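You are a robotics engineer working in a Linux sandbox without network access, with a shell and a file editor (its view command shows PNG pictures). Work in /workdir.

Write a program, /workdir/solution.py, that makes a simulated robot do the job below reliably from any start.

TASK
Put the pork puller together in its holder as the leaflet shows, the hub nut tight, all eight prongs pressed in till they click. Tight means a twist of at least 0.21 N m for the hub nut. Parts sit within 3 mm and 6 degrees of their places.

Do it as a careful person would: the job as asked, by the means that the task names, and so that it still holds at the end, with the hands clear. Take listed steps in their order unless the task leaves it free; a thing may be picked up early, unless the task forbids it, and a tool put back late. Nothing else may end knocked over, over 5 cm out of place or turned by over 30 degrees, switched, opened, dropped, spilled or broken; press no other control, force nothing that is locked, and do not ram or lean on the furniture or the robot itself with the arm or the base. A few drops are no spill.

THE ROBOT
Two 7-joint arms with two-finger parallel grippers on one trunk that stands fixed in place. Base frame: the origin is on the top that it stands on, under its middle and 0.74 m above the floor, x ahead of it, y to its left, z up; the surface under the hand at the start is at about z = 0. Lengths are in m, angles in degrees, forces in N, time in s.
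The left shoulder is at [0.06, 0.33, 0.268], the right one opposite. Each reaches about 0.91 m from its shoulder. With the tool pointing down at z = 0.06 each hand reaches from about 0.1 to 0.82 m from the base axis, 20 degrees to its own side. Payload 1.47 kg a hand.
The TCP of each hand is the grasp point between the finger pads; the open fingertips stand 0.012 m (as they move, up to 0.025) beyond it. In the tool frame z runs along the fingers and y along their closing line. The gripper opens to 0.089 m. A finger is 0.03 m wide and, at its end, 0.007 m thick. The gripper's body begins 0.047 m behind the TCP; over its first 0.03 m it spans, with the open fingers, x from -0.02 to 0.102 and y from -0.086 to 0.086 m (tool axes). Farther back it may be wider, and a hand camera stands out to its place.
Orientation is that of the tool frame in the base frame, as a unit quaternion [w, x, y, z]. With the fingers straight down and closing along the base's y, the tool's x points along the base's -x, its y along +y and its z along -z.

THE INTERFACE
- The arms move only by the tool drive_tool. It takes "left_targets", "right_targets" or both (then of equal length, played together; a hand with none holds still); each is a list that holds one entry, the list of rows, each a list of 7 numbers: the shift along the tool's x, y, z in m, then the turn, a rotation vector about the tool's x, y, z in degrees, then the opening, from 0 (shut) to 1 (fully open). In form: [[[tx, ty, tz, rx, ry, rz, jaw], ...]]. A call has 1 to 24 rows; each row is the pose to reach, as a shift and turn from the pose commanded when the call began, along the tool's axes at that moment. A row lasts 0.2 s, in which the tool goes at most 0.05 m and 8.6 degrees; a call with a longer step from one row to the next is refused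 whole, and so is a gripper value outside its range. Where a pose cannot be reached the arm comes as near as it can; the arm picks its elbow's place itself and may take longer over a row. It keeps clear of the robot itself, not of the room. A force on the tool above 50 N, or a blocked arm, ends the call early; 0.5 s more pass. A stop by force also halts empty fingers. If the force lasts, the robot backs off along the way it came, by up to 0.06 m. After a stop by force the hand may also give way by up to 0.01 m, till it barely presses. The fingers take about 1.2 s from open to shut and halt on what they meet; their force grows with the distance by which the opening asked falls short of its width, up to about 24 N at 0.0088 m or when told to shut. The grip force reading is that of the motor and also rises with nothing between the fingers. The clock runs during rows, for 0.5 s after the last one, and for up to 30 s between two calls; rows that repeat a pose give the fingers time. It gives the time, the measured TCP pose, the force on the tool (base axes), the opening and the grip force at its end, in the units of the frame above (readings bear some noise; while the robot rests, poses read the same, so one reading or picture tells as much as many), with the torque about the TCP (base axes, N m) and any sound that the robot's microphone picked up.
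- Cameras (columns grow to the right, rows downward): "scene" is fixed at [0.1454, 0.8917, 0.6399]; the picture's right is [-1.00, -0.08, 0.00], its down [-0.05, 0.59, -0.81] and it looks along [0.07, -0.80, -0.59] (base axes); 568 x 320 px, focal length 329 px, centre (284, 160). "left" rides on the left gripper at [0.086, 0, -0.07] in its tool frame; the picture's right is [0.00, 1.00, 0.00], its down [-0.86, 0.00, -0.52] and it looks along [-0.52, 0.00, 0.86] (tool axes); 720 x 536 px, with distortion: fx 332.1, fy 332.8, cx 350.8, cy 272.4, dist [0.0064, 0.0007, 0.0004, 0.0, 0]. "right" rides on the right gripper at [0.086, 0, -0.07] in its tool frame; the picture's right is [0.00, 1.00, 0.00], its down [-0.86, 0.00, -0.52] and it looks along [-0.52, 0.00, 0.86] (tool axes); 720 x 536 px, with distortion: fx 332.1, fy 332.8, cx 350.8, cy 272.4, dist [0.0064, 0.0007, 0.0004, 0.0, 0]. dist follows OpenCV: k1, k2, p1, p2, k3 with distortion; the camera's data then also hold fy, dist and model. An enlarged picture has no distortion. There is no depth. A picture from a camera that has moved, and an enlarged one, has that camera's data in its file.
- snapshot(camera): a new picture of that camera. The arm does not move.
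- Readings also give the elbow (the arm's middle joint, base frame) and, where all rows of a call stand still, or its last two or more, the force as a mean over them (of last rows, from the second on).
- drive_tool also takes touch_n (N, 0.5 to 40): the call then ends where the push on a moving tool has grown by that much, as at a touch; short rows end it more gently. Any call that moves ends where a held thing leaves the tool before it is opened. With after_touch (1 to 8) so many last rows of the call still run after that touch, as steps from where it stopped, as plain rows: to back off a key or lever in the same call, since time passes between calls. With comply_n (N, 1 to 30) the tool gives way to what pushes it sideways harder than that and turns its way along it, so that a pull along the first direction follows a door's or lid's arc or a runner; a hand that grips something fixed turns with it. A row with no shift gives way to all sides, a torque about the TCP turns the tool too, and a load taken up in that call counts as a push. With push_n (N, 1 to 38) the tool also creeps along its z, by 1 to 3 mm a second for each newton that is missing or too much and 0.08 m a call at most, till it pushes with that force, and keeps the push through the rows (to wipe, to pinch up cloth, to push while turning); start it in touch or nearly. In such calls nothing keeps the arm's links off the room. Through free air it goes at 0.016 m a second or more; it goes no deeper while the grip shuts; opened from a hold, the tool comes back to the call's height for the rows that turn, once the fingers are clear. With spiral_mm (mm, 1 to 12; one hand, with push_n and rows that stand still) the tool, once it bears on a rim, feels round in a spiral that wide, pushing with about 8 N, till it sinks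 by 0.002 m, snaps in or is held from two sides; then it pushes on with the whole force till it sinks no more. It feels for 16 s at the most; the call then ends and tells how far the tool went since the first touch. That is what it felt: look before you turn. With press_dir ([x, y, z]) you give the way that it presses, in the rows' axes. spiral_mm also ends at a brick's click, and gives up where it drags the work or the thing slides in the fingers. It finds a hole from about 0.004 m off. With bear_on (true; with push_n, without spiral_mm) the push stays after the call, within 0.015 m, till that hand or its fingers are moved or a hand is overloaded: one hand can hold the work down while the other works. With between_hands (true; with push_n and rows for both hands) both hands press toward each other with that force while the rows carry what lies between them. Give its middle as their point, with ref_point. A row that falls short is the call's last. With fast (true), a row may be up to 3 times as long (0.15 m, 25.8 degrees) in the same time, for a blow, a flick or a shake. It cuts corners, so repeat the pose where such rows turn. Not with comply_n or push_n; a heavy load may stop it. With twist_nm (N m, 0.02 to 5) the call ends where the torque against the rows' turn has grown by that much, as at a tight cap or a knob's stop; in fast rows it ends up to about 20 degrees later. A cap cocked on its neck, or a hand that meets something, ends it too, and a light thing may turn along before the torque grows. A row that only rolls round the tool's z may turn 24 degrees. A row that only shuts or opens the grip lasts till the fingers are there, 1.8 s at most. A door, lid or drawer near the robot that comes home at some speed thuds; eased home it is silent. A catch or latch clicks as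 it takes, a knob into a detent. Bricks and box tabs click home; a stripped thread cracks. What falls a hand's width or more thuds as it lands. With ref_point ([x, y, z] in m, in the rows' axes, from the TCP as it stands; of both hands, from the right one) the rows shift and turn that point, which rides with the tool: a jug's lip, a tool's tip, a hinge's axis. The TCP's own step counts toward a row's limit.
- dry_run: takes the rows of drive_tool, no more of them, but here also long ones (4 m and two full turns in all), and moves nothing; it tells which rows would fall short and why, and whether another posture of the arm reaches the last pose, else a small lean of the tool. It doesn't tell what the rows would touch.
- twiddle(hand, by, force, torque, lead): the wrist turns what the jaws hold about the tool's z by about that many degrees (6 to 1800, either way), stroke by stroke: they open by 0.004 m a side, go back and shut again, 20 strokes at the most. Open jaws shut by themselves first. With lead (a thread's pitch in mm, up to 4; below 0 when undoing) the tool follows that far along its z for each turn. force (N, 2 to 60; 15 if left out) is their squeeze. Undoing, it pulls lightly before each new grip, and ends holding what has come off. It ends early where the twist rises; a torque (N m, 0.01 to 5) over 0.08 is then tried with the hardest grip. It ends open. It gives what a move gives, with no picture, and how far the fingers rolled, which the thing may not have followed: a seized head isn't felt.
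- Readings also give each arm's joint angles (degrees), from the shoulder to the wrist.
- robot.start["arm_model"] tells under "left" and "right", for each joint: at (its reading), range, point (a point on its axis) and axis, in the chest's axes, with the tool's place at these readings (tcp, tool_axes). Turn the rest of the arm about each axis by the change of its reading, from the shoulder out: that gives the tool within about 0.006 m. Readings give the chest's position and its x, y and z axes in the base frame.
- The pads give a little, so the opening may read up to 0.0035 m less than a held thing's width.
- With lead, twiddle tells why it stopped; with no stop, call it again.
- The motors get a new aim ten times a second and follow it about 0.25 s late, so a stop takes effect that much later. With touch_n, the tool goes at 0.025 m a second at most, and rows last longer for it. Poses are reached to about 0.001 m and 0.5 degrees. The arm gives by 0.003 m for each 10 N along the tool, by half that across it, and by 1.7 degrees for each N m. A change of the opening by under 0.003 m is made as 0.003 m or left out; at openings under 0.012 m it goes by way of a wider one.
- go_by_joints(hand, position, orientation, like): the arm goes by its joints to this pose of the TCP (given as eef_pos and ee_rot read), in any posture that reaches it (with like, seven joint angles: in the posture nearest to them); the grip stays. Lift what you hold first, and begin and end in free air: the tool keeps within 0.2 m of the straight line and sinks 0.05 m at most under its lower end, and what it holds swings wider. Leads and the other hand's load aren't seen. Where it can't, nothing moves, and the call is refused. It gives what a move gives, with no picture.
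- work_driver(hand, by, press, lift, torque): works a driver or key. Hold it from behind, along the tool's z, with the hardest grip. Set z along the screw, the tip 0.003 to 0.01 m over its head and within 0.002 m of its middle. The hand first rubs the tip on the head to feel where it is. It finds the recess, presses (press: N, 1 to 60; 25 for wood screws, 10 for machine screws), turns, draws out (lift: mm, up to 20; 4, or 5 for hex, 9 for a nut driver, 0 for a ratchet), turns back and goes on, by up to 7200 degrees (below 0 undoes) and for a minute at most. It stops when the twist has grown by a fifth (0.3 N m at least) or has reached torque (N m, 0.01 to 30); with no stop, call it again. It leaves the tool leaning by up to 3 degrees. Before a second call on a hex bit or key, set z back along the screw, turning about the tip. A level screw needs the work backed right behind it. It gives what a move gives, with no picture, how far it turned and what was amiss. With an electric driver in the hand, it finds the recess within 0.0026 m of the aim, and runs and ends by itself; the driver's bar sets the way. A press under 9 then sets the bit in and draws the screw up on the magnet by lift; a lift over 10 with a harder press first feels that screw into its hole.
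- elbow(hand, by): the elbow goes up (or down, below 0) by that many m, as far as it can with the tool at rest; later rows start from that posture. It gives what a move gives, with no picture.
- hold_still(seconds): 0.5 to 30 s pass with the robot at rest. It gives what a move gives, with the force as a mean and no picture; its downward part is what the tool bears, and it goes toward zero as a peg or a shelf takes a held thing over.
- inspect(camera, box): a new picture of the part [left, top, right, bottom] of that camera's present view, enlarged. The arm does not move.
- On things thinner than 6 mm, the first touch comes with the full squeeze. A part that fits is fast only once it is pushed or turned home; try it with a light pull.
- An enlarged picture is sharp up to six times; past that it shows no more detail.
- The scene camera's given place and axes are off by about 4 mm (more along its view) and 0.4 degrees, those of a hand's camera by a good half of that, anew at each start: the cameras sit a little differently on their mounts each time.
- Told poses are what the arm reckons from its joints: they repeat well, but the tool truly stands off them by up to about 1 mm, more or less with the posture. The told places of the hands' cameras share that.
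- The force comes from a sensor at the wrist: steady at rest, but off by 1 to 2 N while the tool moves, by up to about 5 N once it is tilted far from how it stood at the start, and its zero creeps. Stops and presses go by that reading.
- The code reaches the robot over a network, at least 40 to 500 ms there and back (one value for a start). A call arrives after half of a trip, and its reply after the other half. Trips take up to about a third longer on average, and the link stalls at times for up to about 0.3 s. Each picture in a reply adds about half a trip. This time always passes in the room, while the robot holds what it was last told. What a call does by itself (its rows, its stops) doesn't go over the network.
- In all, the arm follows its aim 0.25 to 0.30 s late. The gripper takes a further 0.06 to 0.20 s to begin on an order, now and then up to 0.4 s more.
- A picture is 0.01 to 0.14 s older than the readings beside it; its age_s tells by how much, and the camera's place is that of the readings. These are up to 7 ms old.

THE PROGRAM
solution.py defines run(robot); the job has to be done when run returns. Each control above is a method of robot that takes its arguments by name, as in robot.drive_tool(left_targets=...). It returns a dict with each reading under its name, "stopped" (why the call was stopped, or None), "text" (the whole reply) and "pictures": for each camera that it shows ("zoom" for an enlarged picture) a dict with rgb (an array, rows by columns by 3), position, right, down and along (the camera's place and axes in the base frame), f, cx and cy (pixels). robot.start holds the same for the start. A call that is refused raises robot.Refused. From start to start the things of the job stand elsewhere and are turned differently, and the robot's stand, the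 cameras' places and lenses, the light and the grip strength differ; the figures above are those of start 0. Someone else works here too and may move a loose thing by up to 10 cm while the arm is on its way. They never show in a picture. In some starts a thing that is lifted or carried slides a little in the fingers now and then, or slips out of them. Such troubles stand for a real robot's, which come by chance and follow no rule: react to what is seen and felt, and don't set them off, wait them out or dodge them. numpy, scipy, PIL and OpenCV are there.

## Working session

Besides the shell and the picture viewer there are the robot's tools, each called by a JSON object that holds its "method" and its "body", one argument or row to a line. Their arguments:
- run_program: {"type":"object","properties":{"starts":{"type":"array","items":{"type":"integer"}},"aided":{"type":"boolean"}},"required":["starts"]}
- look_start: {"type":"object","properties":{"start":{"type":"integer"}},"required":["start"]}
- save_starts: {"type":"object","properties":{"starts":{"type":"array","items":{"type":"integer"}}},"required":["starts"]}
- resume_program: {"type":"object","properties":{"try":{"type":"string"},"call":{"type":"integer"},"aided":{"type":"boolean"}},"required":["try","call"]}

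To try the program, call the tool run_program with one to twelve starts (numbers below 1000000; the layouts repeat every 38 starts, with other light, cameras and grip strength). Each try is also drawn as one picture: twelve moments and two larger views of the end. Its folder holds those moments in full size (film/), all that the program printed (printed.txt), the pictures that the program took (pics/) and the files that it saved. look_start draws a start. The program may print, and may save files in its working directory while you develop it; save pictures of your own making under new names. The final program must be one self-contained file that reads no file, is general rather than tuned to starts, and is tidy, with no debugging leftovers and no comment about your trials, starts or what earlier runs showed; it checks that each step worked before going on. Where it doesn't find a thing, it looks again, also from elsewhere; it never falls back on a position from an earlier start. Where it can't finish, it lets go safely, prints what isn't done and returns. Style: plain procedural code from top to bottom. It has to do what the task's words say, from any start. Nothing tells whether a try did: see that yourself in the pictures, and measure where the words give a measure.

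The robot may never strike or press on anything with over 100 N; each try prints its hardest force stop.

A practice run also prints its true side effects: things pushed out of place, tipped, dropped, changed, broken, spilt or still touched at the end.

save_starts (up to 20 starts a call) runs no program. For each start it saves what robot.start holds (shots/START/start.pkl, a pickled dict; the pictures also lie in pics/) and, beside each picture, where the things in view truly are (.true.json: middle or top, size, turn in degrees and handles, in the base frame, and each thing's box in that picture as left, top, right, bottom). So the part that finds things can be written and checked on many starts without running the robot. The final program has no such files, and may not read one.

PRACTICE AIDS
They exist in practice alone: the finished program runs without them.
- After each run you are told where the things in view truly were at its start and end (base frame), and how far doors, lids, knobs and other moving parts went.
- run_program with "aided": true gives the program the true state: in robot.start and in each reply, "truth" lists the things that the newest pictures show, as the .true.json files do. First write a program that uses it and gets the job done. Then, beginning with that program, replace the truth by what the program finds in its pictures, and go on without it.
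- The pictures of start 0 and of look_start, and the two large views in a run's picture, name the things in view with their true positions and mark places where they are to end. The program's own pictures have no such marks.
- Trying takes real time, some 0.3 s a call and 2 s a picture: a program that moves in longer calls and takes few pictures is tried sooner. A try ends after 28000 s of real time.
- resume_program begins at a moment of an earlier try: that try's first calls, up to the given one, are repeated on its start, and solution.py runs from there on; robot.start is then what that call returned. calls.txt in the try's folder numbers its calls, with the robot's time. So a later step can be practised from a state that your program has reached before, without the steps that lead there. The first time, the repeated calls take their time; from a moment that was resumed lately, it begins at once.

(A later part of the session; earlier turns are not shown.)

```bash
cd /workdir && wc -l src/*.py dev/hooks.py && cat src/a_head.py src/b_shapes.py
```

```text
   87 src/a_head.py
   53 src/b_shapes.py
  273 src/c_fit.py
  274 src/d_find.py
  303 src/e_move.py
  817 src/f_task.py
  108 dev/hooks.py
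 1915 total
"""Assembles the pork puller in its holder: shaft, guard, sleeve, disc, nut, short and long prongs.

The hand cameras find the parts by colour and measure them by fitting the outlines of their shapes.
A pose is a pair (position, axes); shapes are written in mm, everything else is in m and degrees.
"""
from types import SimpleNamespace

import cv2
import numpy as np
from scipy.optimize import least_squares
from scipy.spatial.transform import Rotation

MM = 1e-3
UP = np.array([0.0, 0.0, 1.0])


# ---------------------------------------------------------------- geometry

def turn(vector):
    return Rotation.from_rotvec(vector, degrees=True).as_matrix()


def turn_of(axes):
    return Rotation.from_matrix(axes).as_rotvec(degrees=True)


def wrap(angle, period=360):
    return (angle + period / 2) % period - period / 2


def heading(vector):
    return np.degrees(np.arctan2(vector[1], vector[0]))


def length(vector):
    return np.linalg.norm(vector, axis=-1)


def unit(vector):
    return vector / np.maximum(length(vector), 1e-9)[..., None]


def standing(x, y, z=0.0, yaw=0.0):
    return np.array([x, y, z], float), turn(UP * yaw)


def yaw_of(pose):
    return heading(pose[1][:, 0])


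def tilt_of(pose):
    return np.degrees(np.arccos(np.clip(pose[1][2, 2], -1, 1)))


def to_base(pose, points):
    return np.asarray(points) @ pose[1].T + pose[0]


def to_local(pose, points):
    return (np.asarray(points) - pose[0]) @ pose[1]


def chain(first, second):
    return to_base(first, second[0]), first[1] @ second[1]


def inverse(pose):
    return -pose[0] @ pose[1], pose[1].T


# ---------------------------------------------------------------- shapes

def turned(outer, inner=(), at=(0, 0)):
    """A round solid, given by (radius, height) points of its outside and of its bore."""
    return dict(at=np.array([*at, 0]) * MM, outer=np.array(outer) * MM, inner=np.array(inner).reshape(-1, 2) * MM)


def block(x, y, z):
    low, high = np.array([x, y, z]).T * MM
    return dict(low=low, high=high)


def set_at(shape, place):
    """The shape moved by so many mm."""
    return [{key: value + np.array(place) * MM if key in ('at', 'low', 'high') else value for key, value in solid.items()}
            for solid in shape]


def prong_shape(height):
    return [turned([(3.9, 0), (4.5, 0.6), (4.5, 10), (6, 10), (6, height - 14), (2.9, height - 0.9), (0, height)])]


def around(radius, angle):
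    return radius * np.cos(np.radians(angle)), radius * np.sin(np.radians(angle))


SOCKETS = {'short': [around(39, 45 + 90 * k) for k in range(4)], 'long': [around(56, 90 * k) for k in range(4)]}
RACK_PLACES = {'shaft': (-102.5, 0, 14)}
RACK_PLACES.update({f'{kind} prong {k + 1}': (48.1 * k - 37.4, y, 15)
                    for kind, y in (('short', -30.1), ('long', 30.1)) for k in range(4)})
PRONGS = [name for name in RACK_PLACES if 'prong' in name]
SHAPES = {
    'holder': [block((-59.5, 59.5), (-74.6, 74.6), (0, 11.6)), block((-17.9, 17.9), (-17.9, 17.9), (11.6, 51.5)),
               block((-8.5, 8.5), (-8.5, 8.5), (51.5, 51.5)), block((-52.2, -36), (-40.2, 40.2), (11.7, 11.7)),
               *[turned([(4.65, 13.3)], at=(x, y)) for x in (-47.1, 47.1) for y in (-62.1, 62.1)]],
    'rack': [block((-132.3, 132.3), (-54.8, 54.8), (0, 13.4)),
             turned([(14.9, 13.4), (14.9, 44)], [(9.8, 44)], RACK_PLACES['shaft'][:2]),
             *[turned([(9.4, 13.4), (9.4, 24.6)], at=RACK_PLACES[name][:2]) for name in PRONGS]],
    'leaflet': [block((-210, 210), (0, 0), (0, 320))],
    'shaft': [block((-6, 6), (-6, 6), (1.5, 44.5)),
              turned([(6, 44.5), (6, 50), (12, 50), (12, 58), (6, 58), (6, 137.8), (4, 140.5), (4, 154), (3, 156)])],
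    'guard': [turned([(16, 3.3), (16, 22)], [(6.4, 22)]),
              turned([(78, 0), (78, 9.3)], [(6.4, 0), (6.4, 3.3), (75, 3.3), (75, 9.3)])],
    'sleeve': [turned([(12, 0), (12, 36)], [(7.4, 0), (6.4, 1), (6.4, 35), (7.4, 36)])],
    'disc': [turned([(68, 0), (68, 5), (14, 5), (14, 24)], [(6.4, 0), (6.4, 24)]),
             *[turned([(9, 5), (9, 16)], [(5, 14.5), (5.8, 16)], at) for ring in SOCKETS.values() for at in ring]],
    'nut': [turned([(14, 0), (14, 18)], [(4.3, 0), (4.3, 18)])],
    **{name: prong_shape(56 if 'short' in name else 78) for name in PRONGS},
}
LEAFLET_LEAN = turn([-33, 0, 0])
BASES = {'left': np.array([0.06, 0.33, 0]), 'right': np.array([0.06, -0.33, 0])}
ARM_BASE = [turned([(64, 0), (64, 12), (50, 12), (50, 170), (65, 170), (65, 340)])]
IDLE_ARM = [turned([(135, 120), (135, 650)])]
MAST = [turned([(62, 0), (62, 150)]), block((-250, 10), (-45, 45), (0, 700))]
HAND_BODY = [block((-20, 20), (-30, 30), (-77, -47)), block((-40, 40), (-58, 58), (-150, -77)),
             block((20, 104), (-26, 26), (-120, -47))]
TRUNK = [(MAST, standing(0, 0)), *[(ARM_BASE, standing(*base)) for base in BASES.values()]]


def fingertip(opening):
    """How far the fingertips stand beyond the TCP at this opening."""
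    return 0.025 - 0.013 * ((opening - 0.015) / 0.074) ** 2


def finger_shape(opening):
    gap, tip = opening / 2 / MM, fingertip(opening) / MM
    layers = ((16, 7.5, tip - 46, tip), (9, 15, tip - 46, tip - 9), (16, 34, tip - 72, tip - 43))
    return [block((-half, half), sorted((side * gap, side * (gap + thick))), (back, front))
            for side in (-1, 1) for half, thick, back, front in layers]
```

```bash
cd /workdir && cat src/e_move.py
```

```text
# ---------------------------------------------------------------- the robot

job = SimpleNamespace()
FULL_OPENING = 0.0888
SHOULDER = 0.268
PACE = 0.04
OUTWARD = {'left': 1, 'right': -1}
RESTING_JOINTS = [-45, -11, 0, 105, 0, 85, 0]


class Setback(Exception):
    """A step went wrong in a way that a fresh attempt may mend."""


def measured(hand):
    w, x, y, z = job.reading[hand + '_ee_rot']
    return job.reading[hand + '_eef_pos'] + job.offset[hand], Rotation.from_quat([x, y, z, w]).as_matrix()


def opening_of(hand):
    return job.reading[hand + '_opening']


def raised(pose, height):
    return pose[0] + UP * height, pose[1]


def backed(tool, way):
    """The tool moved up by so much within the plane between its fingers."""
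    across = tool[1][:, 1]
    return tool[0] + way * unit(UP - across * across[2]), tool[1]


def note_reply(reply):
    job.reading = reply
    job.heard += [line for line in reply['text'].split('\n') if line.startswith('heard')]
    log_reply(reply)  #D


def note_loss(name, pose, place):
    """Notes where a lost part last stood, and where to look for it: round the place first, then all over."""
    table = [np.array([x, y, 0]) for x in (0.14, 0.36, 0.58) for y in np.arange(-0.55, 0.56, 0.22)]
    job.lost[name] = pose, sorted([place * [1, 1, 0], *table], key=lambda spot: length(spot - place))


def check_hold(hand):
    name = job.held
    if name and hand == job.hand and opening_of(hand) < job.width - 8 * MM:
        job.held, place = None, chain(measured(hand), job.grip)[0]
        back = (job.origin[0] - place) * [1, 1, 0]
        note_loss(name, job.origin, place + unit(back) * min(length(back), 0.04))
        raise Setback(f'the {name} slipped out of the fingers')


def mishap(trouble):
    """A setback that counts against the way in which the part was being taken."""
    job.mishaps.append(job.way)
    return Setback(trouble)


def rows_for(hand, poses):
    steps = [chain(inverse(job.aim[hand]), pose) for pose in poses]
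    return {hand + '_targets': [[[*np.round([*shift, *turn_of(axes)], 6).tolist(), job.jaw[hand]] for shift, axes in steps]]}


def in_rows(last, path):
    """The path with poses put in, so that no step is longer than a row may be."""
    stops = []
    for pose in path:
        shift, spin = pose[0] - last[0], turn_of(pose[1] @ last[1].T)
        count = int(max(length(shift) / PACE, length(spin) / 8)) + 1
        stops += [(last[0] + shift * k / count, turn(spin * k / count) @ last[1]) for k in range(1, count + 1)]
        last = pose
    return stops


def drive(hand, path, **options):
    """Moves the tool along straight lines through the poses. Tells whether it came to the end."""
    while path:
        path = in_rows(job.aim[hand], path)
        stops, path = path[:24], path[24:]
        note_reply(job.robot.drive_tool(**rows_for(hand, stops), **options))
        aim, real = stops[-1], measured(hand)
        error, twist = real[0] - aim[0], turn_of(real[1] @ aim[1].T)
        arrived = not job.reading['stopped'] and length(error) < 6 * MM and length(twist) < 3
        log_drive(hand, aim, error, twist, len(stops), options)  #D
        share = 0.5 if arrived else 1
        job.aim[hand] = aim[0] + share * error, turn(share * twist) @ aim[1]
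        check_hold(hand)
        if not arrived:
            return False
    return True


def trim(hand, pose, point):
    """Drives to the pose, and again till the tool's point that matters is well in place."""
    for _ in range(4):
        drive(hand, [pose])
        if length((to_base(measured(hand), to_local(pose, point)) - point)[:2]) < 0.45 * MM:
            break


def set_fingers(hand, opening):
    job.jaw[hand] = min(opening / FULL_OPENING, 1)
    if abs(opening_of(hand) - opening) > 2 * MM:
        note_reply(job.robot.drive_tool(**rows_for(hand, [job.aim[hand]])))


def told_camera(picture):
    left, _, right = np.linalg.svd(np.array([picture['right'], picture['down'], picture['along']]).T)
    return np.array(picture['position']), left @ right


def make_view(hand, picture):
    position, axes = told_camera(picture)
    return prepare(SimpleNamespace(
        rgb=picture['rgb'], pose=chain((position + job.offset[hand], axes), job.mount_error[hand]),
        focal=np.array([picture['f'], picture.get('fy', picture['f'])]), bulge=picture.get('dist', [0])[0],
        centre=np.array([picture['cx'], picture['cy']]) - 0.5,
        screens=[(finger_shape(opening_of(hand)), measured(hand))]))


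def wide_view(hand):
    return make_view(hand, job.robot.snapshot(camera=hand)['pictures'][hand])


def with_colours(view):
    view.masks = colour_masks(view)
    return view


def close_view(hand, points, margin):
    """An enlarged picture of the points with a margin (m) around them."""
    mount, focal, centre, size = job.camera[hand]
    local = to_local(chain(measured(hand), mount), np.reshape(points, (-1, 3)))
    pixels, reach = local[:, :2] / local[:, 2:] * focal + centre, margin / local[:, 2:] * focal
    low, high = np.clip((pixels - reach).min(0), 0, size), np.clip((pixels + reach).max(0), 0, size)
    finest = max(1 / 6, 0.2 * MM * focal / local[:, 2].min())
    half = size / 2 * min(max(*((high - low) / size), finest), 0.95)
    middle = np.clip((low + high) / 2, half, size - half)
    box = [int(value) for value in (*(middle - half), *(middle + half))]
    return make_view(hand, job.robot.inspect(camera=hand, box=box)['pictures']['zoom'])


# ---------------------------------------------------------------- keeping clear

def hand_skin(opening):
    return np.vstack([skin(finger_shape(opening), 9 * MM), skin(HAND_BODY, 14 * MM)])


def lowest_finger(pose, opening):
    return to_base(pose, skin(finger_shape(opening), 0.05))[:, 2].min()


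def obstacles(hand, without=()):
    """All that the hand has to keep off: shape, pose, a radius that holds it, and the least gap to leave."""
    other = 'left' if hand == 'right' else 'right'
    origin = standing(0, 0)
    found = [(ARM_BASE, standing(*BASES[hand]), 0.36, 6 * MM), (MAST, origin, 0.8, 6 * MM),
             (ARM_BASE + IDLE_ARM, standing(*BASES[other]), 0.7, 6 * MM),
             ([block((-2000, 2000), (-2000, 2000), (-100, 0))], origin, 3, 2 * MM),
             ([block((720, 2000), (-2000, 2000), (0, 2000))], origin, 3, 10 * MM)]
    for name, pose in job.poses.items():
        if name == 'leaflet':
            found.append(([block((-210, 210), (0, 120), (0, 322))], pose, 0.42, 12 * MM))
        elif name not in without:
            found.append((SHAPES[name], pose, 0.17, 2 * MM))
    return found


def wrist_of(hand, pose):
    """The middle of the wrist, from the shoulder, and the arm's balls (middle and radius) next to the hand."""
    shoulder, along = BASES[hand] + UP * SHOULDER, pose[1][:, 2]
    inward = shoulder - pose[0] - along * ((shoulder - pose[0]) @ along)
    wrist = pose[0] - 0.247 * along + 0.076 * inward / max(length(inward), 1e-6)
    span = length(wrist - shoulder)
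    back = (shoulder - wrist) / span
    level = np.cross(back, UP)
    slope = np.degrees(np.arccos(np.clip((span ** 2 + 0.351 ** 2 - 0.298 ** 2) / (2 * span * 0.351), -1, 1)))
    forearm = turn(slope * level / max(length(level), 1e-6)) @ back
    balls = [pose[0] - along * k for k in (0.17, 0.21, 0.25)] + [wrist + forearm * k for k in (0, 0.06, 0.12, 0.18)]
    return span, np.array(balls)


def spare_room(hand, pose, points, things):
    """For each obstacle, the gap that is left beyond its least gap; last, the same for the arm's reach."""
    span, balls = wrist_of(hand, pose)
    cloud = np.vstack([to_base(pose, points), balls])
    radii = np.r_[np.zeros(len(points)), np.full(len(balls), 0.055)]
    room = np.full(len(things) + 1, 0.05)
    for k, (shape, place, size, least) in enumerate(things):
        near = length(cloud - place[0]) < size + radii + 0.03
        near[len(points):] &= shape is not ARM_BASE
        if near.any():
            room[k] = min((distance(shape, to_local(place, cloud[near])) - radii[near]).min() - least, 0.05)
    room[-1] = min(span - 0.15, 0.635 - span, (160 - abs(arm_terms(hand, pose)[5])) * MM, 0.05)
    return room


def arm_terms(hand, pose):
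    """The pose as bearing and radius about the arm's base, height, the tool's swing (two values) and its roll."""
    away = pose[0] - BASES[hand]
    axes = turn(-UP * heading(away)) @ pose[1] * [1, -1, -1]
    pivot = np.cross(UP, axes[:, 2])
    swing = pivot / max(length(pivot), 1e-9) * tilt_of((None, axes))
    return np.array([heading(away), length(away[:2]), away[2], *swing[:2], heading((turn(-swing) @ axes)[:, 0])])


def arm_pose(hand, terms):
    bearing, radius, height, swing_x, swing_y, roll = terms
    axes = turn(UP * bearing) @ turn([swing_x, swing_y, 0]) @ turn(UP * roll) * [1, -1, -1]
    return BASES[hand] + (*around(radius, bearing), height), axes


def route(hand, goal, height):
    """Poses that rise to the height, swing round the arm's base and come down to the goal."""
    ends = [arm_terms(hand, job.aim[hand]), arm_terms(hand, goal)]
    wound = job.reading[hand + '_joint angles'][6] * OUTWARD[hand]
    ends[0][5] = wound + wrap(ends[0][5] - wound)
    tops = [np.array([bearing, max(radius, min(0.1 + 0.7 * height, 0.22)) if height > z else radius, max(height, z), *rest])
            for bearing, radius, z, *rest in ends]
    corners, poses = [ends[0], *tops, ends[1]], []
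    for first, second in zip(corners, corners[1:]):
        change = abs(second - first)
        way = length([np.radians(change[0]) * max(first[1], second[1]), *change[1:3]])
        count = int(np.ceil(max(way / PACE, (change[0] + length(change[3:])) / 8) * 1.05))
        poses += [arm_pose(hand, first + (second - first) * k / count) for k in range(1, count + 1)]
    return poses or [goal]


def clear_route(hand, goal):
    """The lowest route on which the hand and what it holds pass all that is in the way."""
    things, points = obstacles(hand), hand_skin(opening_of(hand))
    if job.held:
        points = np.vstack([points, to_base(job.grip, skin(SHAPES[job.held], 9 * MM))])
    ends = [(pose[0], spare_room(hand, pose, points, things)) for pose in (job.aim[hand], goal)]
    best, best_slack = None, -np.inf
    for height in np.arange(min(job.aim[hand][0][2], goal[0][2], 0.4), 0.45, 0.02):
        path, slack = route(hand, goal, height), np.inf
        for pose in path:
            need = np.min([np.minimum(room - 2 * MM + 0.1 * length(pose[0] - at), 0.02) for at, room in ends], axis=0)
            need[-1] = min(need[-1], 0)
            slack = min(slack, (spare_room(hand, pose, points, things) - need).min())
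            if slack < best_slack:
                break
        if slack > best_slack:
            best, best_slack = path, slack
        if slack >= 0:
            break
    log(f'travel {hand} to {goal[0].round(3)} top {max(p[0][2] for p in best):.3f} slack {best_slack / MM:.1f}')  #D
    return best


def in_reach(hand, goal):
    """Asks the robot whether the hand can come down to the goal, and a little beyond."""
    path = route(hand, raised(goal, 0.05), max(goal[0][2] + 0.06, 0.25))
    path = path[::-(len(path) // 23 + 1)][::-1] + [raised(goal, -3 * MM)]
    return 'fall short' not in job.robot.dry_run(**rows_for(hand, path))['text']


def travel(hand, goal):
    """Takes the hand to the goal, and sets the elbow upright where it has sagged on the way."""
    for _ in range(2):
        arrived = drive(hand, clear_route(hand, goal))
        if not arrived and job.reading['stopped']:
            break
        if not arrived or abs(job.reading[hand + '_joint angles'][2]) > 30:
            note_reply(job.robot.elbow(hand=hand, by=0.2))
        if arrived:
            return
    raise mishap(f'the {hand} hand did not get where it was sent')


def lookout(hand, bearing):
    """A high pose with the camera looking straight down."""
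    return arm_pose(hand, [bearing * OUTWARD[hand], 0.29, 0.37, 0, -31, 0])


def resting(hand, bearing=45):
    """A high, upright pose with the elbow above the shoulder."""
    return arm_pose(hand, [bearing * OUTWARD[hand], 0.42, 0.37, 0, 0, 0])


def reset_arm(hand):
    """From high up, brings the arm to its resting pose in its plain posture."""
    position, axes = resting(hand)
    x, y, z, w = Rotation.from_matrix(axes).as_quat()
    note_reply(job.robot.go_by_joints(hand=hand, position=position.tolist(), orientation=[w, x, y, z], like=RESTING_JOINTS))
    job.aim[hand] = measured(hand)


def park(hand):
    if length(job.aim[hand][0] - resting(hand)[0]) > 0.02:
        travel(hand, resting(hand))
        if np.abs(np.subtract(job.reading[hand + '_joint angles'], RESTING_JOINTS)).max() > 15:
            reset_arm(hand)


def use(hand):
    """Parks the other arm, so that this one has the table to itself."""
    park('left' if hand == 'right' else 'right')
    job.hand = hand
```

```bash
cd /workdir && sed -n 1,420p src/f_task.py
```

```text
# ---------------------------------------------------------------- looking around

FURNITURE = ['leaflet', 'holder', 'rack']
LOOSE_PARTS = ['guard', 'disc', 'sleeve', 'nut']
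FAR_MERIT = 0.28
NEAR_MERIT = 0.36
TRACE = 0.16


def bodies(without=()):
    return [(SHAPES[name], pose) for name, pose in job.poses.items() if name not in without]


def loaded_rack():
    return SHAPES['rack'] + [solid for name in job.racked for solid in set_at(SHAPES[name], RACK_PLACES[name])]


def set_rack(pose):
    job.poses['rack'] = pose
    job.poses.update({name: chain(pose, standing(*np.array(RACK_PLACES[name]) * MM)) for name in job.racked})


def survey(bearings):
    views = []
    for hand in BASES:
        use(hand)
        set_fingers(hand, FULL_OPENING)
        for bearing in bearings:
            travel(hand, lookout(hand, bearing))
            views.append(with_colours(wide_view(hand)))
    return views


def recognise(names, views):
    """Notes where the views show those of the things that are missing. Of two in one place, the likelier counts."""
    found = [(name, merit, pose) for name in names if name not in job.poses
             for pose, merit in candidates(name, loaded_rack() if name == 'rack' else SHAPES[name], views, bodies())]
    for name, merit, pose in sorted(found, key=merit_of, reverse=True):
        if merit > FAR_MERIT and name not in job.poses and all(length(pose[0] - at[0]) > 0.025 for at in job.poses.values()):
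            log(f'find {name} {show(pose)} q{merit:.2f}')  #D
            job.poses[name] = pose
            if name == 'rack':
                set_rack(pose)


def find_things(names):
    """Looks the table over, again from other places if need be. Only the furniture has to be found here."""
    views = []
    for bearings in ((50, 8, -35), (70, 30, -14, -60)):
        if any(name not in job.poses for name in names):
            views += survey(bearings)
            recognise([name for name in names if name in FURNITURE], views)
            recognise([name for name in names if name in LOOSE_PARTS], views)
    missing = [name for name in FURNITURE if name not in job.poses]
    if missing:
        raise Setback('not found: ' + ', '.join(missing))


def in_sight(hand, tool, spots):
    """How well the hand's camera would see each of the spots with the tool at the pose."""
    mount, focal, centre, size = job.camera[hand]
    camera = chain(tool, mount)
    local = to_local(camera, spots)
    pixels = local[:, :2] / local[:, 2:] * focal + centre
    seen = ((pixels > 40) & (pixels < size - 40)).all(1)
    seen[seen] = unhidden(spots[seen], camera[0], [(finger_shape(FULL_OPENING), tool), *TRUNK, *bodies()])
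    return seen / np.maximum(length(local), 0.45)


def look_round(spots, margin):
    """Three enlarged views from high up, from different sides, chosen so that each spot shows in most of them."""
    points = hand_skin(FULL_OPENING)
    options = [(hand, arm_pose(hand, [bearing * OUTWARD[hand], radius, 0.37, 0, lean, 0])) for hand in BASES
               for bearing in range(-60, 76, 15) for radius, lean in ((0.22, -31), (0.33, -31), (0.42, 0))]
    options = [(hand, pose) for hand, pose in options if spare_room(hand, pose, points, obstacles(hand)).min() > 0.01]
    sights = np.array([in_sight(hand, pose, spots) for hand, pose in options])
    eyes = np.array([chain(pose, job.camera[hand][0])[0] for hand, pose in options])
    wanted, views = np.ones(len(spots)), []
    for _ in range(3):
        best = np.argmax(sights @ wanted * [1 + 0.2 * (hand == job.hand) for hand, _ in options])
        wanted[sights[best] > 0] *= 0.5
        sights *= np.minimum(length(eyes - eyes[best]) / 0.2, 1)[:, None]
        hand, pose = options[best]
        use(hand)
        set_fingers(hand, FULL_OPENING)
        travel(hand, pose)
        views.append(with_colours(close_view(hand, spots, margin)))
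    return views


def look_closer(name, guess):
    """Measures a stray part in views of its own, tried both ways round; tells whether it is there."""
    points = to_base(guess, skin(SHAPES[name], height_of(name) / 4))
    views = look_round(points[::len(points) // 60 + 1], 0.02)
    log_search(name, views, guess[0])  #D
    guesses = [guess] if name in COLOURS else [guess, flipped(name, guess)]
    pose, merit = max((fit_stray(name, guess, views, bodies()) for guess in guesses), key=merit_of)
    if merit > NEAR_MERIT:
        job.poses[name] = pose
        log_truth('found', job.hand, name)  #D
    return merit > NEAR_MERIT


def find_stray(name):
    """Searches for a part that has fallen or been moved. It may also be where it last stood, or in its seat."""
    if name not in job.lost:
        note_loss(name, seat_of(name), job.poses['holder'][0])
    last, places = job.lost[name]
    while places:
        place = places.pop(0)
        cells = open_cells(place, 0.16, job.poses['leaflet'])
        if not len(cells):
            continue
        views = look_round(MAP[tuple(cells[::len(cells) // 100 + 1].T)], 0.02)
        log_search(name, views, place)  #D
        guesses = [last, seat_of(name), raised(seat_of(name), 0.016), *likely_poses(name, views, job.poses, cells)]
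        pose, merit = max((fit_stray(name, guess, views, bodies()) for guess in guesses), key=merit_of)
        if merit > FAR_MERIT and look_closer(name, pose):
            return
    raise Setback(f'the {name} is nowhere to be seen')


def calibrate(hand):
    """Finds how the camera truly sits on the hand, from views of the holder with the wrist turned."""
    use(hand)
    holder, things, points = job.poses['holder'], obstacles(hand), hand_skin(FULL_OPENING)
    bearing, radius = arm_terms(hand, holder)[:2]
    views, marks, pixels = [], [], []
    for share, height in ((0, 0.22), (0.1, 0.11), (0.5, 0.11), (0.9, 0.11), (1, 0.22)):
        poses = [arm_pose(hand, [bearing, min(radius, 0.57), z, 0, 0, roll])
                 for z in (height, height + 0.05) for roll in range(-120, 121, 10)]
        poses = [pose for pose in poses if spare_room(hand, pose, points, things).min() > 0.008]
        poses = [pose for pose in poses if pose[0][2] == poses[0][0][2]]
        poses = [poses[k] for k in np.argsort(abs(np.linspace(0, 1, len(poses)) - share))]
        pose = next((pose for pose in poses if in_reach(hand, pose)), None)
        if pose is None:
            continue
        travel(hand, pose)
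        view = close_view(hand, holder[0], 0.085)
        seen, merit = fit([view], SHAPES['holder'], holder, [10, 10, 4, 0.5, 0.5, 3], [12, 12, 0, 0, 0, 2],
                          others=bodies(['holder']))
        if merit > 0.4:
            views.append(view)
            marks.append(to_local(seen, visible_edges(view, SHAPES['holder'], seen)[0]))
            pixels.append(project(view, to_base(seen, marks[-1])))
    if len(views) < 3:
        raise Setback(f'the {hand} camera did not get a good look at the holder')

    def solved(values):
        return (values[:3], turn(values[3:6])), shifted(holder, [*values[6:8], 0, 0, 0, values[8]], (holder[0], np.eye(3)))

    def misfit(values):
        error, place = solved(values * spread)
        moved = [SimpleNamespace(**{**vars(view), 'pose': chain(view.pose, error)}) for view in views]
        misses = [project(view, to_base(place, mark)) - seen for view, mark, seen in zip(moved, marks, pixels)]
        return np.r_[np.vstack(misses).ravel() * 0.1, values]

    spread = np.array([2.5 * MM] * 3 + [0.3] * 3 + [10 * MM, 10 * MM, 3])
    result = least_squares(misfit, np.zeros(9))
    job.mount_error[hand], place = solved(result.x * spread)
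    log(f'calibrate {hand} {(result.x * spread)[:3] / MM} {(result.x * spread)[3:6]} {show(place)} rms {10 * np.std(result.fun[:-9]):.2f}')  #D
    if job.calibrated:
        job.offset[hand] = holder[0] - place[0]
        job.aim[hand] = job.aim[hand][0] + job.offset[hand], job.aim[hand][1]
    else:
        job.poses['holder'] = place
    job.calibrated.append(hand)


# ---------------------------------------------------------------- choosing a grip

def grip_rule(lows, lying, width, approach, release, entry, spins=range(0, 360, 15)):
    """In mm: heights for the fingers' lowest corner over the foot of the standing and of the lying part, its width,
    the openings to come and to let go with, and how deep it goes in; then the sides from which it may be gripped."""
    return SimpleNamespace(lows=np.array(lows) * MM, lying=np.array(lying) * MM, width=width * MM, approach=approach * MM,
                           release=release * MM, entry=entry * MM, spins=spins)


GRIPS = {'shaft': grip_rule([96, 114], [64, 84], 12, 36, 36, 35.5), 'guard': grip_rule([10], [10], 32, 56, 52, 98),
         'sleeve': grip_rule([14, 22], [4], 24, 44, 42, 76), 'nut': grip_rule([4, 8], [-2], 28, 48, 42, 9.5),
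         'disc': grip_rule([11], [11], 28, 37, 37, 40, range(45, 360, 90)),
         **{name: grip_rule(*(([20, 32], [13, 26]) if 'short' in name else ([30, 52], [24, 13, 44])), 12, 32, 22, 10)
            for name in PRONGS}}
SEATS = {'shaft': 16 * MM, 'guard': 74 * MM, 'sleeve': 96 * MM, 'disc': 132 * MM, 'nut': 162.5 * MM}
STEPS = [*SEATS, *PRONGS]
NUT_DOWN = 156 * MM


def seat_of(name):
    """The pose that the part takes when it is put in its place."""
    if name in PRONGS:
        kind, _, number = name.split()
        return chain(job.poses['disc'], standing(*np.array([*SOCKETS[kind][int(number) - 1], 6]) * MM))
    base = job.poses['holder'][0] if name == 'shaft' else to_base(job.poses['shaft'], UP * height_of('shaft'))
    return standing(*base[:2], SEATS[name], yaw_of(job.poses['holder']))


def set_disc(pose):
    job.poses['disc'] = pose
    job.poses.update({name: seat_of(name) for name in PRONGS if name in job.placed})


def spun(pose, spin):
    return chain(pose, standing(0, 0, 0, spin))


def tool_on(name, lean, low, depth=None):
    """The tool's pose in the part's frame. With a depth, the fingers reach only so far past a lying part's axis."""
    axes, cos, sin = turn([0, lean, 0]) * [1, -1, -1], np.cos(np.radians(lean)), abs(np.sin(np.radians(lean)))
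    past = 10 * MM * sin if depth is None else depth - 16 * MM * cos
    return np.array([-np.sign(lean) * past, 0, low + 16 * MM * sin]) - axes[:, 2] * fingertip(GRIPS[name].width), axes


def grip_styles(name, to_seat):
    """Ways to hold the part as it now rests, each with a cost. Any will do if it is only to be moved aside."""
    rule, tilt, styles = GRIPS[name], tilt_of(job.poses[name]), []
    if tilt < 70:
        styles += [(8 * k + max(lean / 3, -lean / 2), tool_on(name, lean, low))
                   for k, low in enumerate(rule.lows if name in job.lost else rule.lows[:1])
                   for lean in (0, 10, 20, 30, 40, -12, -24, -35, -45, -58)]
    if tilt > 30:
        leans, lows = ((-84, -72, 45, 60), rule.lying) if to_seat else ((-88, 88, -60, 60), [*rule.lying, -10 * MM])
        styles += [(4 * k + 3 * (11 - depth) + 6 * (abs(lean) < 70), tool_on(name, lean, low, depth * MM))
                   for k, low in enumerate(lows) for lean in leans for depth in (11, 8.5, 6, 3.5)]
    return styles


def awkwardness(hand, pose, lifts, points, things, leeway=0):
    """How tight things are for the tool at the pose and above it; endless where it doesn't fit."""
    room = np.inf
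    for lift in lifts:
        room = np.minimum(room, spare_room(hand, backed(pose, lift), points, things))
        if room.min() < -leeway:
            return np.inf
    return 10 * (np.maximum(1 - room / 0.025, 0) ** 2).sum() + (arm_terms(hand, pose)[5] / 90) ** 2


def put_costs(name, hand, places, style, leeway=0):
    """How awkward it is to hold the part at each of the places, given in a dict."""
    on_shaft = any(length((place[0] - job.poses['holder'][0])[:2]) < 0.02 for place in places.values())
    points, things = hand_skin(GRIPS[name].release), obstacles(hand, [*STEPS[:STEPS.index(name)] * on_shaft, name])
    return {key: awkwardness(hand, chain(place, style), (0, GRIPS[name].entry + 0.03), points, things, leeway)
            for key, place in places.items()}


def grip_plans(name, styles, seat):
    """Yields plans, those with most room first: cost, hand, style's number, and spins at the part and at the seat."""
    rule, here = GRIPS[name], job.poses[name]
    upper_side = round(heading(here[1][2])) if tilt_of(here) > 30 else 0
    spins, points, ways, plans = [spin + upper_side for spin in rule.spins], hand_skin(rule.approach), [], []
    for hand in BASES:
        reach = length(here[0] - BASES[hand]) ** 2 + length((seat or here)[0] - BASES[hand]) ** 2
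        failed = [way[2] for way in job.mishaps if way[:2] == (name, hand)]
        ways += [(cost + 5 * reach + 3 * len(failed) + 8 * failed.count(k), hand, k) for k, (cost, _) in enumerate(styles)]
    for cost, hand, k in sorted(ways):
        while plans and plans[0][0] < cost:
            yield plans.pop(0)
        things, style = obstacles(hand, [name]), styles[k][1]
        picks = {spin: awkwardness(hand, chain(spun(here, spin), style), (0, 0.03, 0.07), points, things) for spin in spins}
        pairs = [(a, b) for a in spins for b in (spins if seat else [a])
                 if picks[a] < np.inf and (name not in KEYED or (a - b) % 90 == 0)]
        puts = put_costs(name, hand, {b: spun(seat, b) for _, b in pairs}, style) if seat else dict.fromkeys(spins, 0)
        plans = sorted(plans + [(cost + picks[a] + puts[b], hand, k, a, b) for a, b in pairs if puts[b] < np.inf])
    yield from plans


def choose_grip(name, seat=None):
    """The best plan that the robot itself finds in reach: its cost, hand and grip on the part. None if there is none."""
    styles, answers = grip_styles(name, bool(seat)), {}
    for cost, hand, k, pick_spin, put_spin in grip_plans(name, styles, seat):
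        job.way = name, hand, k
        use(hand)
        for end, spin, pose in (('pick', pick_spin, job.poses[name]), ('put', put_spin, seat))[:1 + bool(seat)]:
            if (hand, k, end, spin) not in answers:
                answers[hand, k, end, spin] = in_reach(hand, chain(spun(pose, spin), styles[k][1]))
            if not answers[hand, k, end, spin]:
                break
        else:
            log(f'plan {name} {"seat" if seat else "aside"} cost {cost:.1f} {hand} style {k} {pick_spin} {put_spin} after {len(answers)}')  #D
            return cost, hand, chain(standing(0, 0, 0, pick_spin), styles[k][1])
    log(f'no plan after {len(answers)}')  #D
    return None


def choose_place(hand, places, extras):
    """The key of the place for the held part at which the hand has most room, by cost and extra cost; or None."""
    style = inverse(job.grip)
    costs = {key: cost + extras.get(key, 0) for key, cost in put_costs(job.held, hand, places, style, 2 * MM).items()}
    return next((key for key in sorted(costs, key=costs.get)
                 if costs[key] < np.inf and in_reach(hand, chain(places[key], style))), None)


# ---------------------------------------------------------------- taking a part

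def lose(name):
    """Forgets where a thing was, and gives up the attempt."""
    pose = job.poses.pop(name)
    for carried in job.racked if name == 'rack' else ():
        del job.poses[carried]
    job.racked = [other for other in job.racked if other != name]
    job.placed = [other for other in job.placed if other != name]
    note_loss(name, pose, pose[0])
    raise mishap(f'the {name} is not where it was')


def spot_part(hand, name, search):
    """Measures the part where it is thought to rest, with the rack if it stands in that."""
    pose = job.poses[name]
    ends = ends_of(name, pose)
    if name in job.racked:
        view = close_view(hand, ends, 0.03 + search * MM)
        ranges = [search, search, 0, 0, 0, search / 4]
        rack, merit = fit([view], loaded_rack(), job.poses['rack'], ranges, ranges, (pose[0], np.eye(3)),
                          bodies(['rack', *job.racked]))
        if merit < FAR_MERIT:
            lose('rack')
        set_rack(rack)
        if fit([view], SHAPES[name], job.poses[name], [0.3, 0.3, 0.3, 0.3, 0.3, 0], others=bodies([name]))[1] < TRACE:
            lose(name)
        return
    view = close_view(hand, ends, radius_of(name) + (search + 4) * MM)
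    askew = tilt_of(pose) > 0.1
    spin = search / 2 * (name == 'disc' or tilt_of(pose) > 30)
    spread, ranges = [search, search, 0.5, askew, askew, spin], [search, search, 0, 0, 0, spin]
    seen, merit = fit([view], SHAPES[name], pose, spread, ranges, (ends.mean(0), np.eye(3)), bodies([name]))
    if name in PRONGS and tilt_of(pose) > 30:
        other, other_merit = fit([view], SHAPES[name], flipped(name, seen), [3, 3, 0.5, 1, 1, 2], [4, 4, 0, 0, 0, 2],
                                 (ends.mean(0), np.eye(3)), bodies([name]))
        if other_merit > max(merit + 0.08, NEAR_MERIT):
            job.poses[name] = other
            raise Setback(f'the {name} lies the other way round')
    if merit < (NEAR_MERIT if name in COLOURS else FAR_MERIT):
        lose(name)
    job.poses[name] = seen


def take(name, hand, on_part):
    """Grips the part and lifts it clear of where it rested."""
    def tool_at(height):
        return backed(chain(job.poses[name], on_part), height)

    rule = GRIPS[name]
    top = max(ends_of(other, job.poses[other])[:, 2].max() for other in (job.racked if name in job.racked else [name]))
    above = max(top + 0.012 - lowest_finger(tool_at(0), rule.approach), 0.04)
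    set_fingers(hand, rule.approach)
    travel(hand, tool_at(above))
    spot_part(hand, name, 12)
    trim(hand, tool_at(above), to_base(tool_at(above), 0.02 * UP))
    if not drive(hand, [tool_at(0)], touch_n=4):
        raise mishap(f'the fingers did not get down to the {name}')
    spot_part(hand, name, 3)
    if length(tool_at(0)[0] - measured(hand)[0]) > 0.8 * MM:
        trim(hand, tool_at(0), to_base(tool_at(0), 0.02 * UP))
    set_fingers(hand, 0)
    job.width = opening_of(hand)
    if abs(job.width - rule.width) > 3.5 * MM:
        raise mishap(f'the fingers did not close on the {name}')
    job.held, job.origin = name, job.poses.pop(name)
    job.grip = chain(inverse(measured(hand)), job.origin)
    job.grip[0][1] = 0
    job.racked = [other for other in job.racked if other != name]
    log_truth('gripped', hand, name)  #D
    drive(hand, [raised(job.aim[hand], 0.045 if name == 'shaft' else 0.03)])
    if opening_of(hand) < job.width - 1.5 * MM:
        set_back(hand)
        note_loss(name, job.poses.pop(name), job.origin[0])
        raise Setback(f'the {name} slid through the fingers')


def set_back(hand):
    """Lowers the held part, which is over the place that it came from, till it rests, and lets go."""
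    name = job.held
    drive(hand, [chain(job.origin, inverse(job.grip))], touch_n=3)
    job.held, job.poses[name] = None, job.origin
    set_fingers(hand, GRIPS[name].release)


def put_back(hand):
    travel(hand, raised(chain(job.origin, inverse(job.grip)), 0.05))
    set_back(hand)
    drive(hand, [raised(job.aim[hand], 0.05)])


def free_spot(name, hand):
    """A place on the table in easy reach and near where the held part was, with room all round."""
    spots = np.array([(x, y, 0.02) for x in np.arange(0.18, 0.46, 0.02) for y in np.arange(-0.6, 0.61, 0.02)])
    spots = spots[length(spots - BASES[hand]) < 0.55]
    gaps = [distance(shape, to_local(pose, spots)) for shape, pose in bodies()]
    gaps += [length(spots - place) - 0.12 for place in (*BASES.values(), job.poses['holder'][0])]
    size = max(radius_of(name), height_of(name) / 2)
    merit = np.minimum(np.min(gaps, axis=0) - size, 0.1) - 0.1 * length(spots - job.origin[0])
    return spots[merit.argmax()]


def lay_aside(hand):
    """Sets the held part down on a free place; if it is to lie, then pointing away from the arm where that can be."""
    name = job.held
    spot, flat = free_spot(name, hand), laid_flat(name, job.origin)
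    flat, lying = (flat[0] - ends_of(name, flat).mean(0) * [1, 1, 0], flat[1]), tilt_of(flat) > 45
    lift = max(2.5 * MM - lowest_finger(chain(flat, inverse(job.grip)), GRIPS[name].release), 0)
    places = {yaw: chain(standing(*spot[:2], lift, yaw), flat) for yaw in range(0, 360, 15) if lying or name in COLOURS}
    extras = {yaw: lying * (wrap(heading(place[1][:, 2]) - heading(spot - BASES[hand])) / 30) ** 2
              for yaw, place in places.items()}
    yaw = choose_place(hand, places, extras)
    job.origin = places.get(yaw, job.origin)
    log(f'aside {name} to {show(job.origin)} axis {job.origin[1][:, 2]} yaw {yaw} lift {lift / MM:.1f}')  #D
    put_back(hand)
    job.poses[name] = raised(job.origin, -lift * (yaw is not None))


def move_aside(name):
    if not job.held:
        plan = choose_grip(name)
        if plan is None:
            raise Setback(f'no way to reach the {name}')
        take(name, *plan[1:])
    spot_held(job.hand, held_view(job.hand), ())
    lay_aside(job.hand)
```

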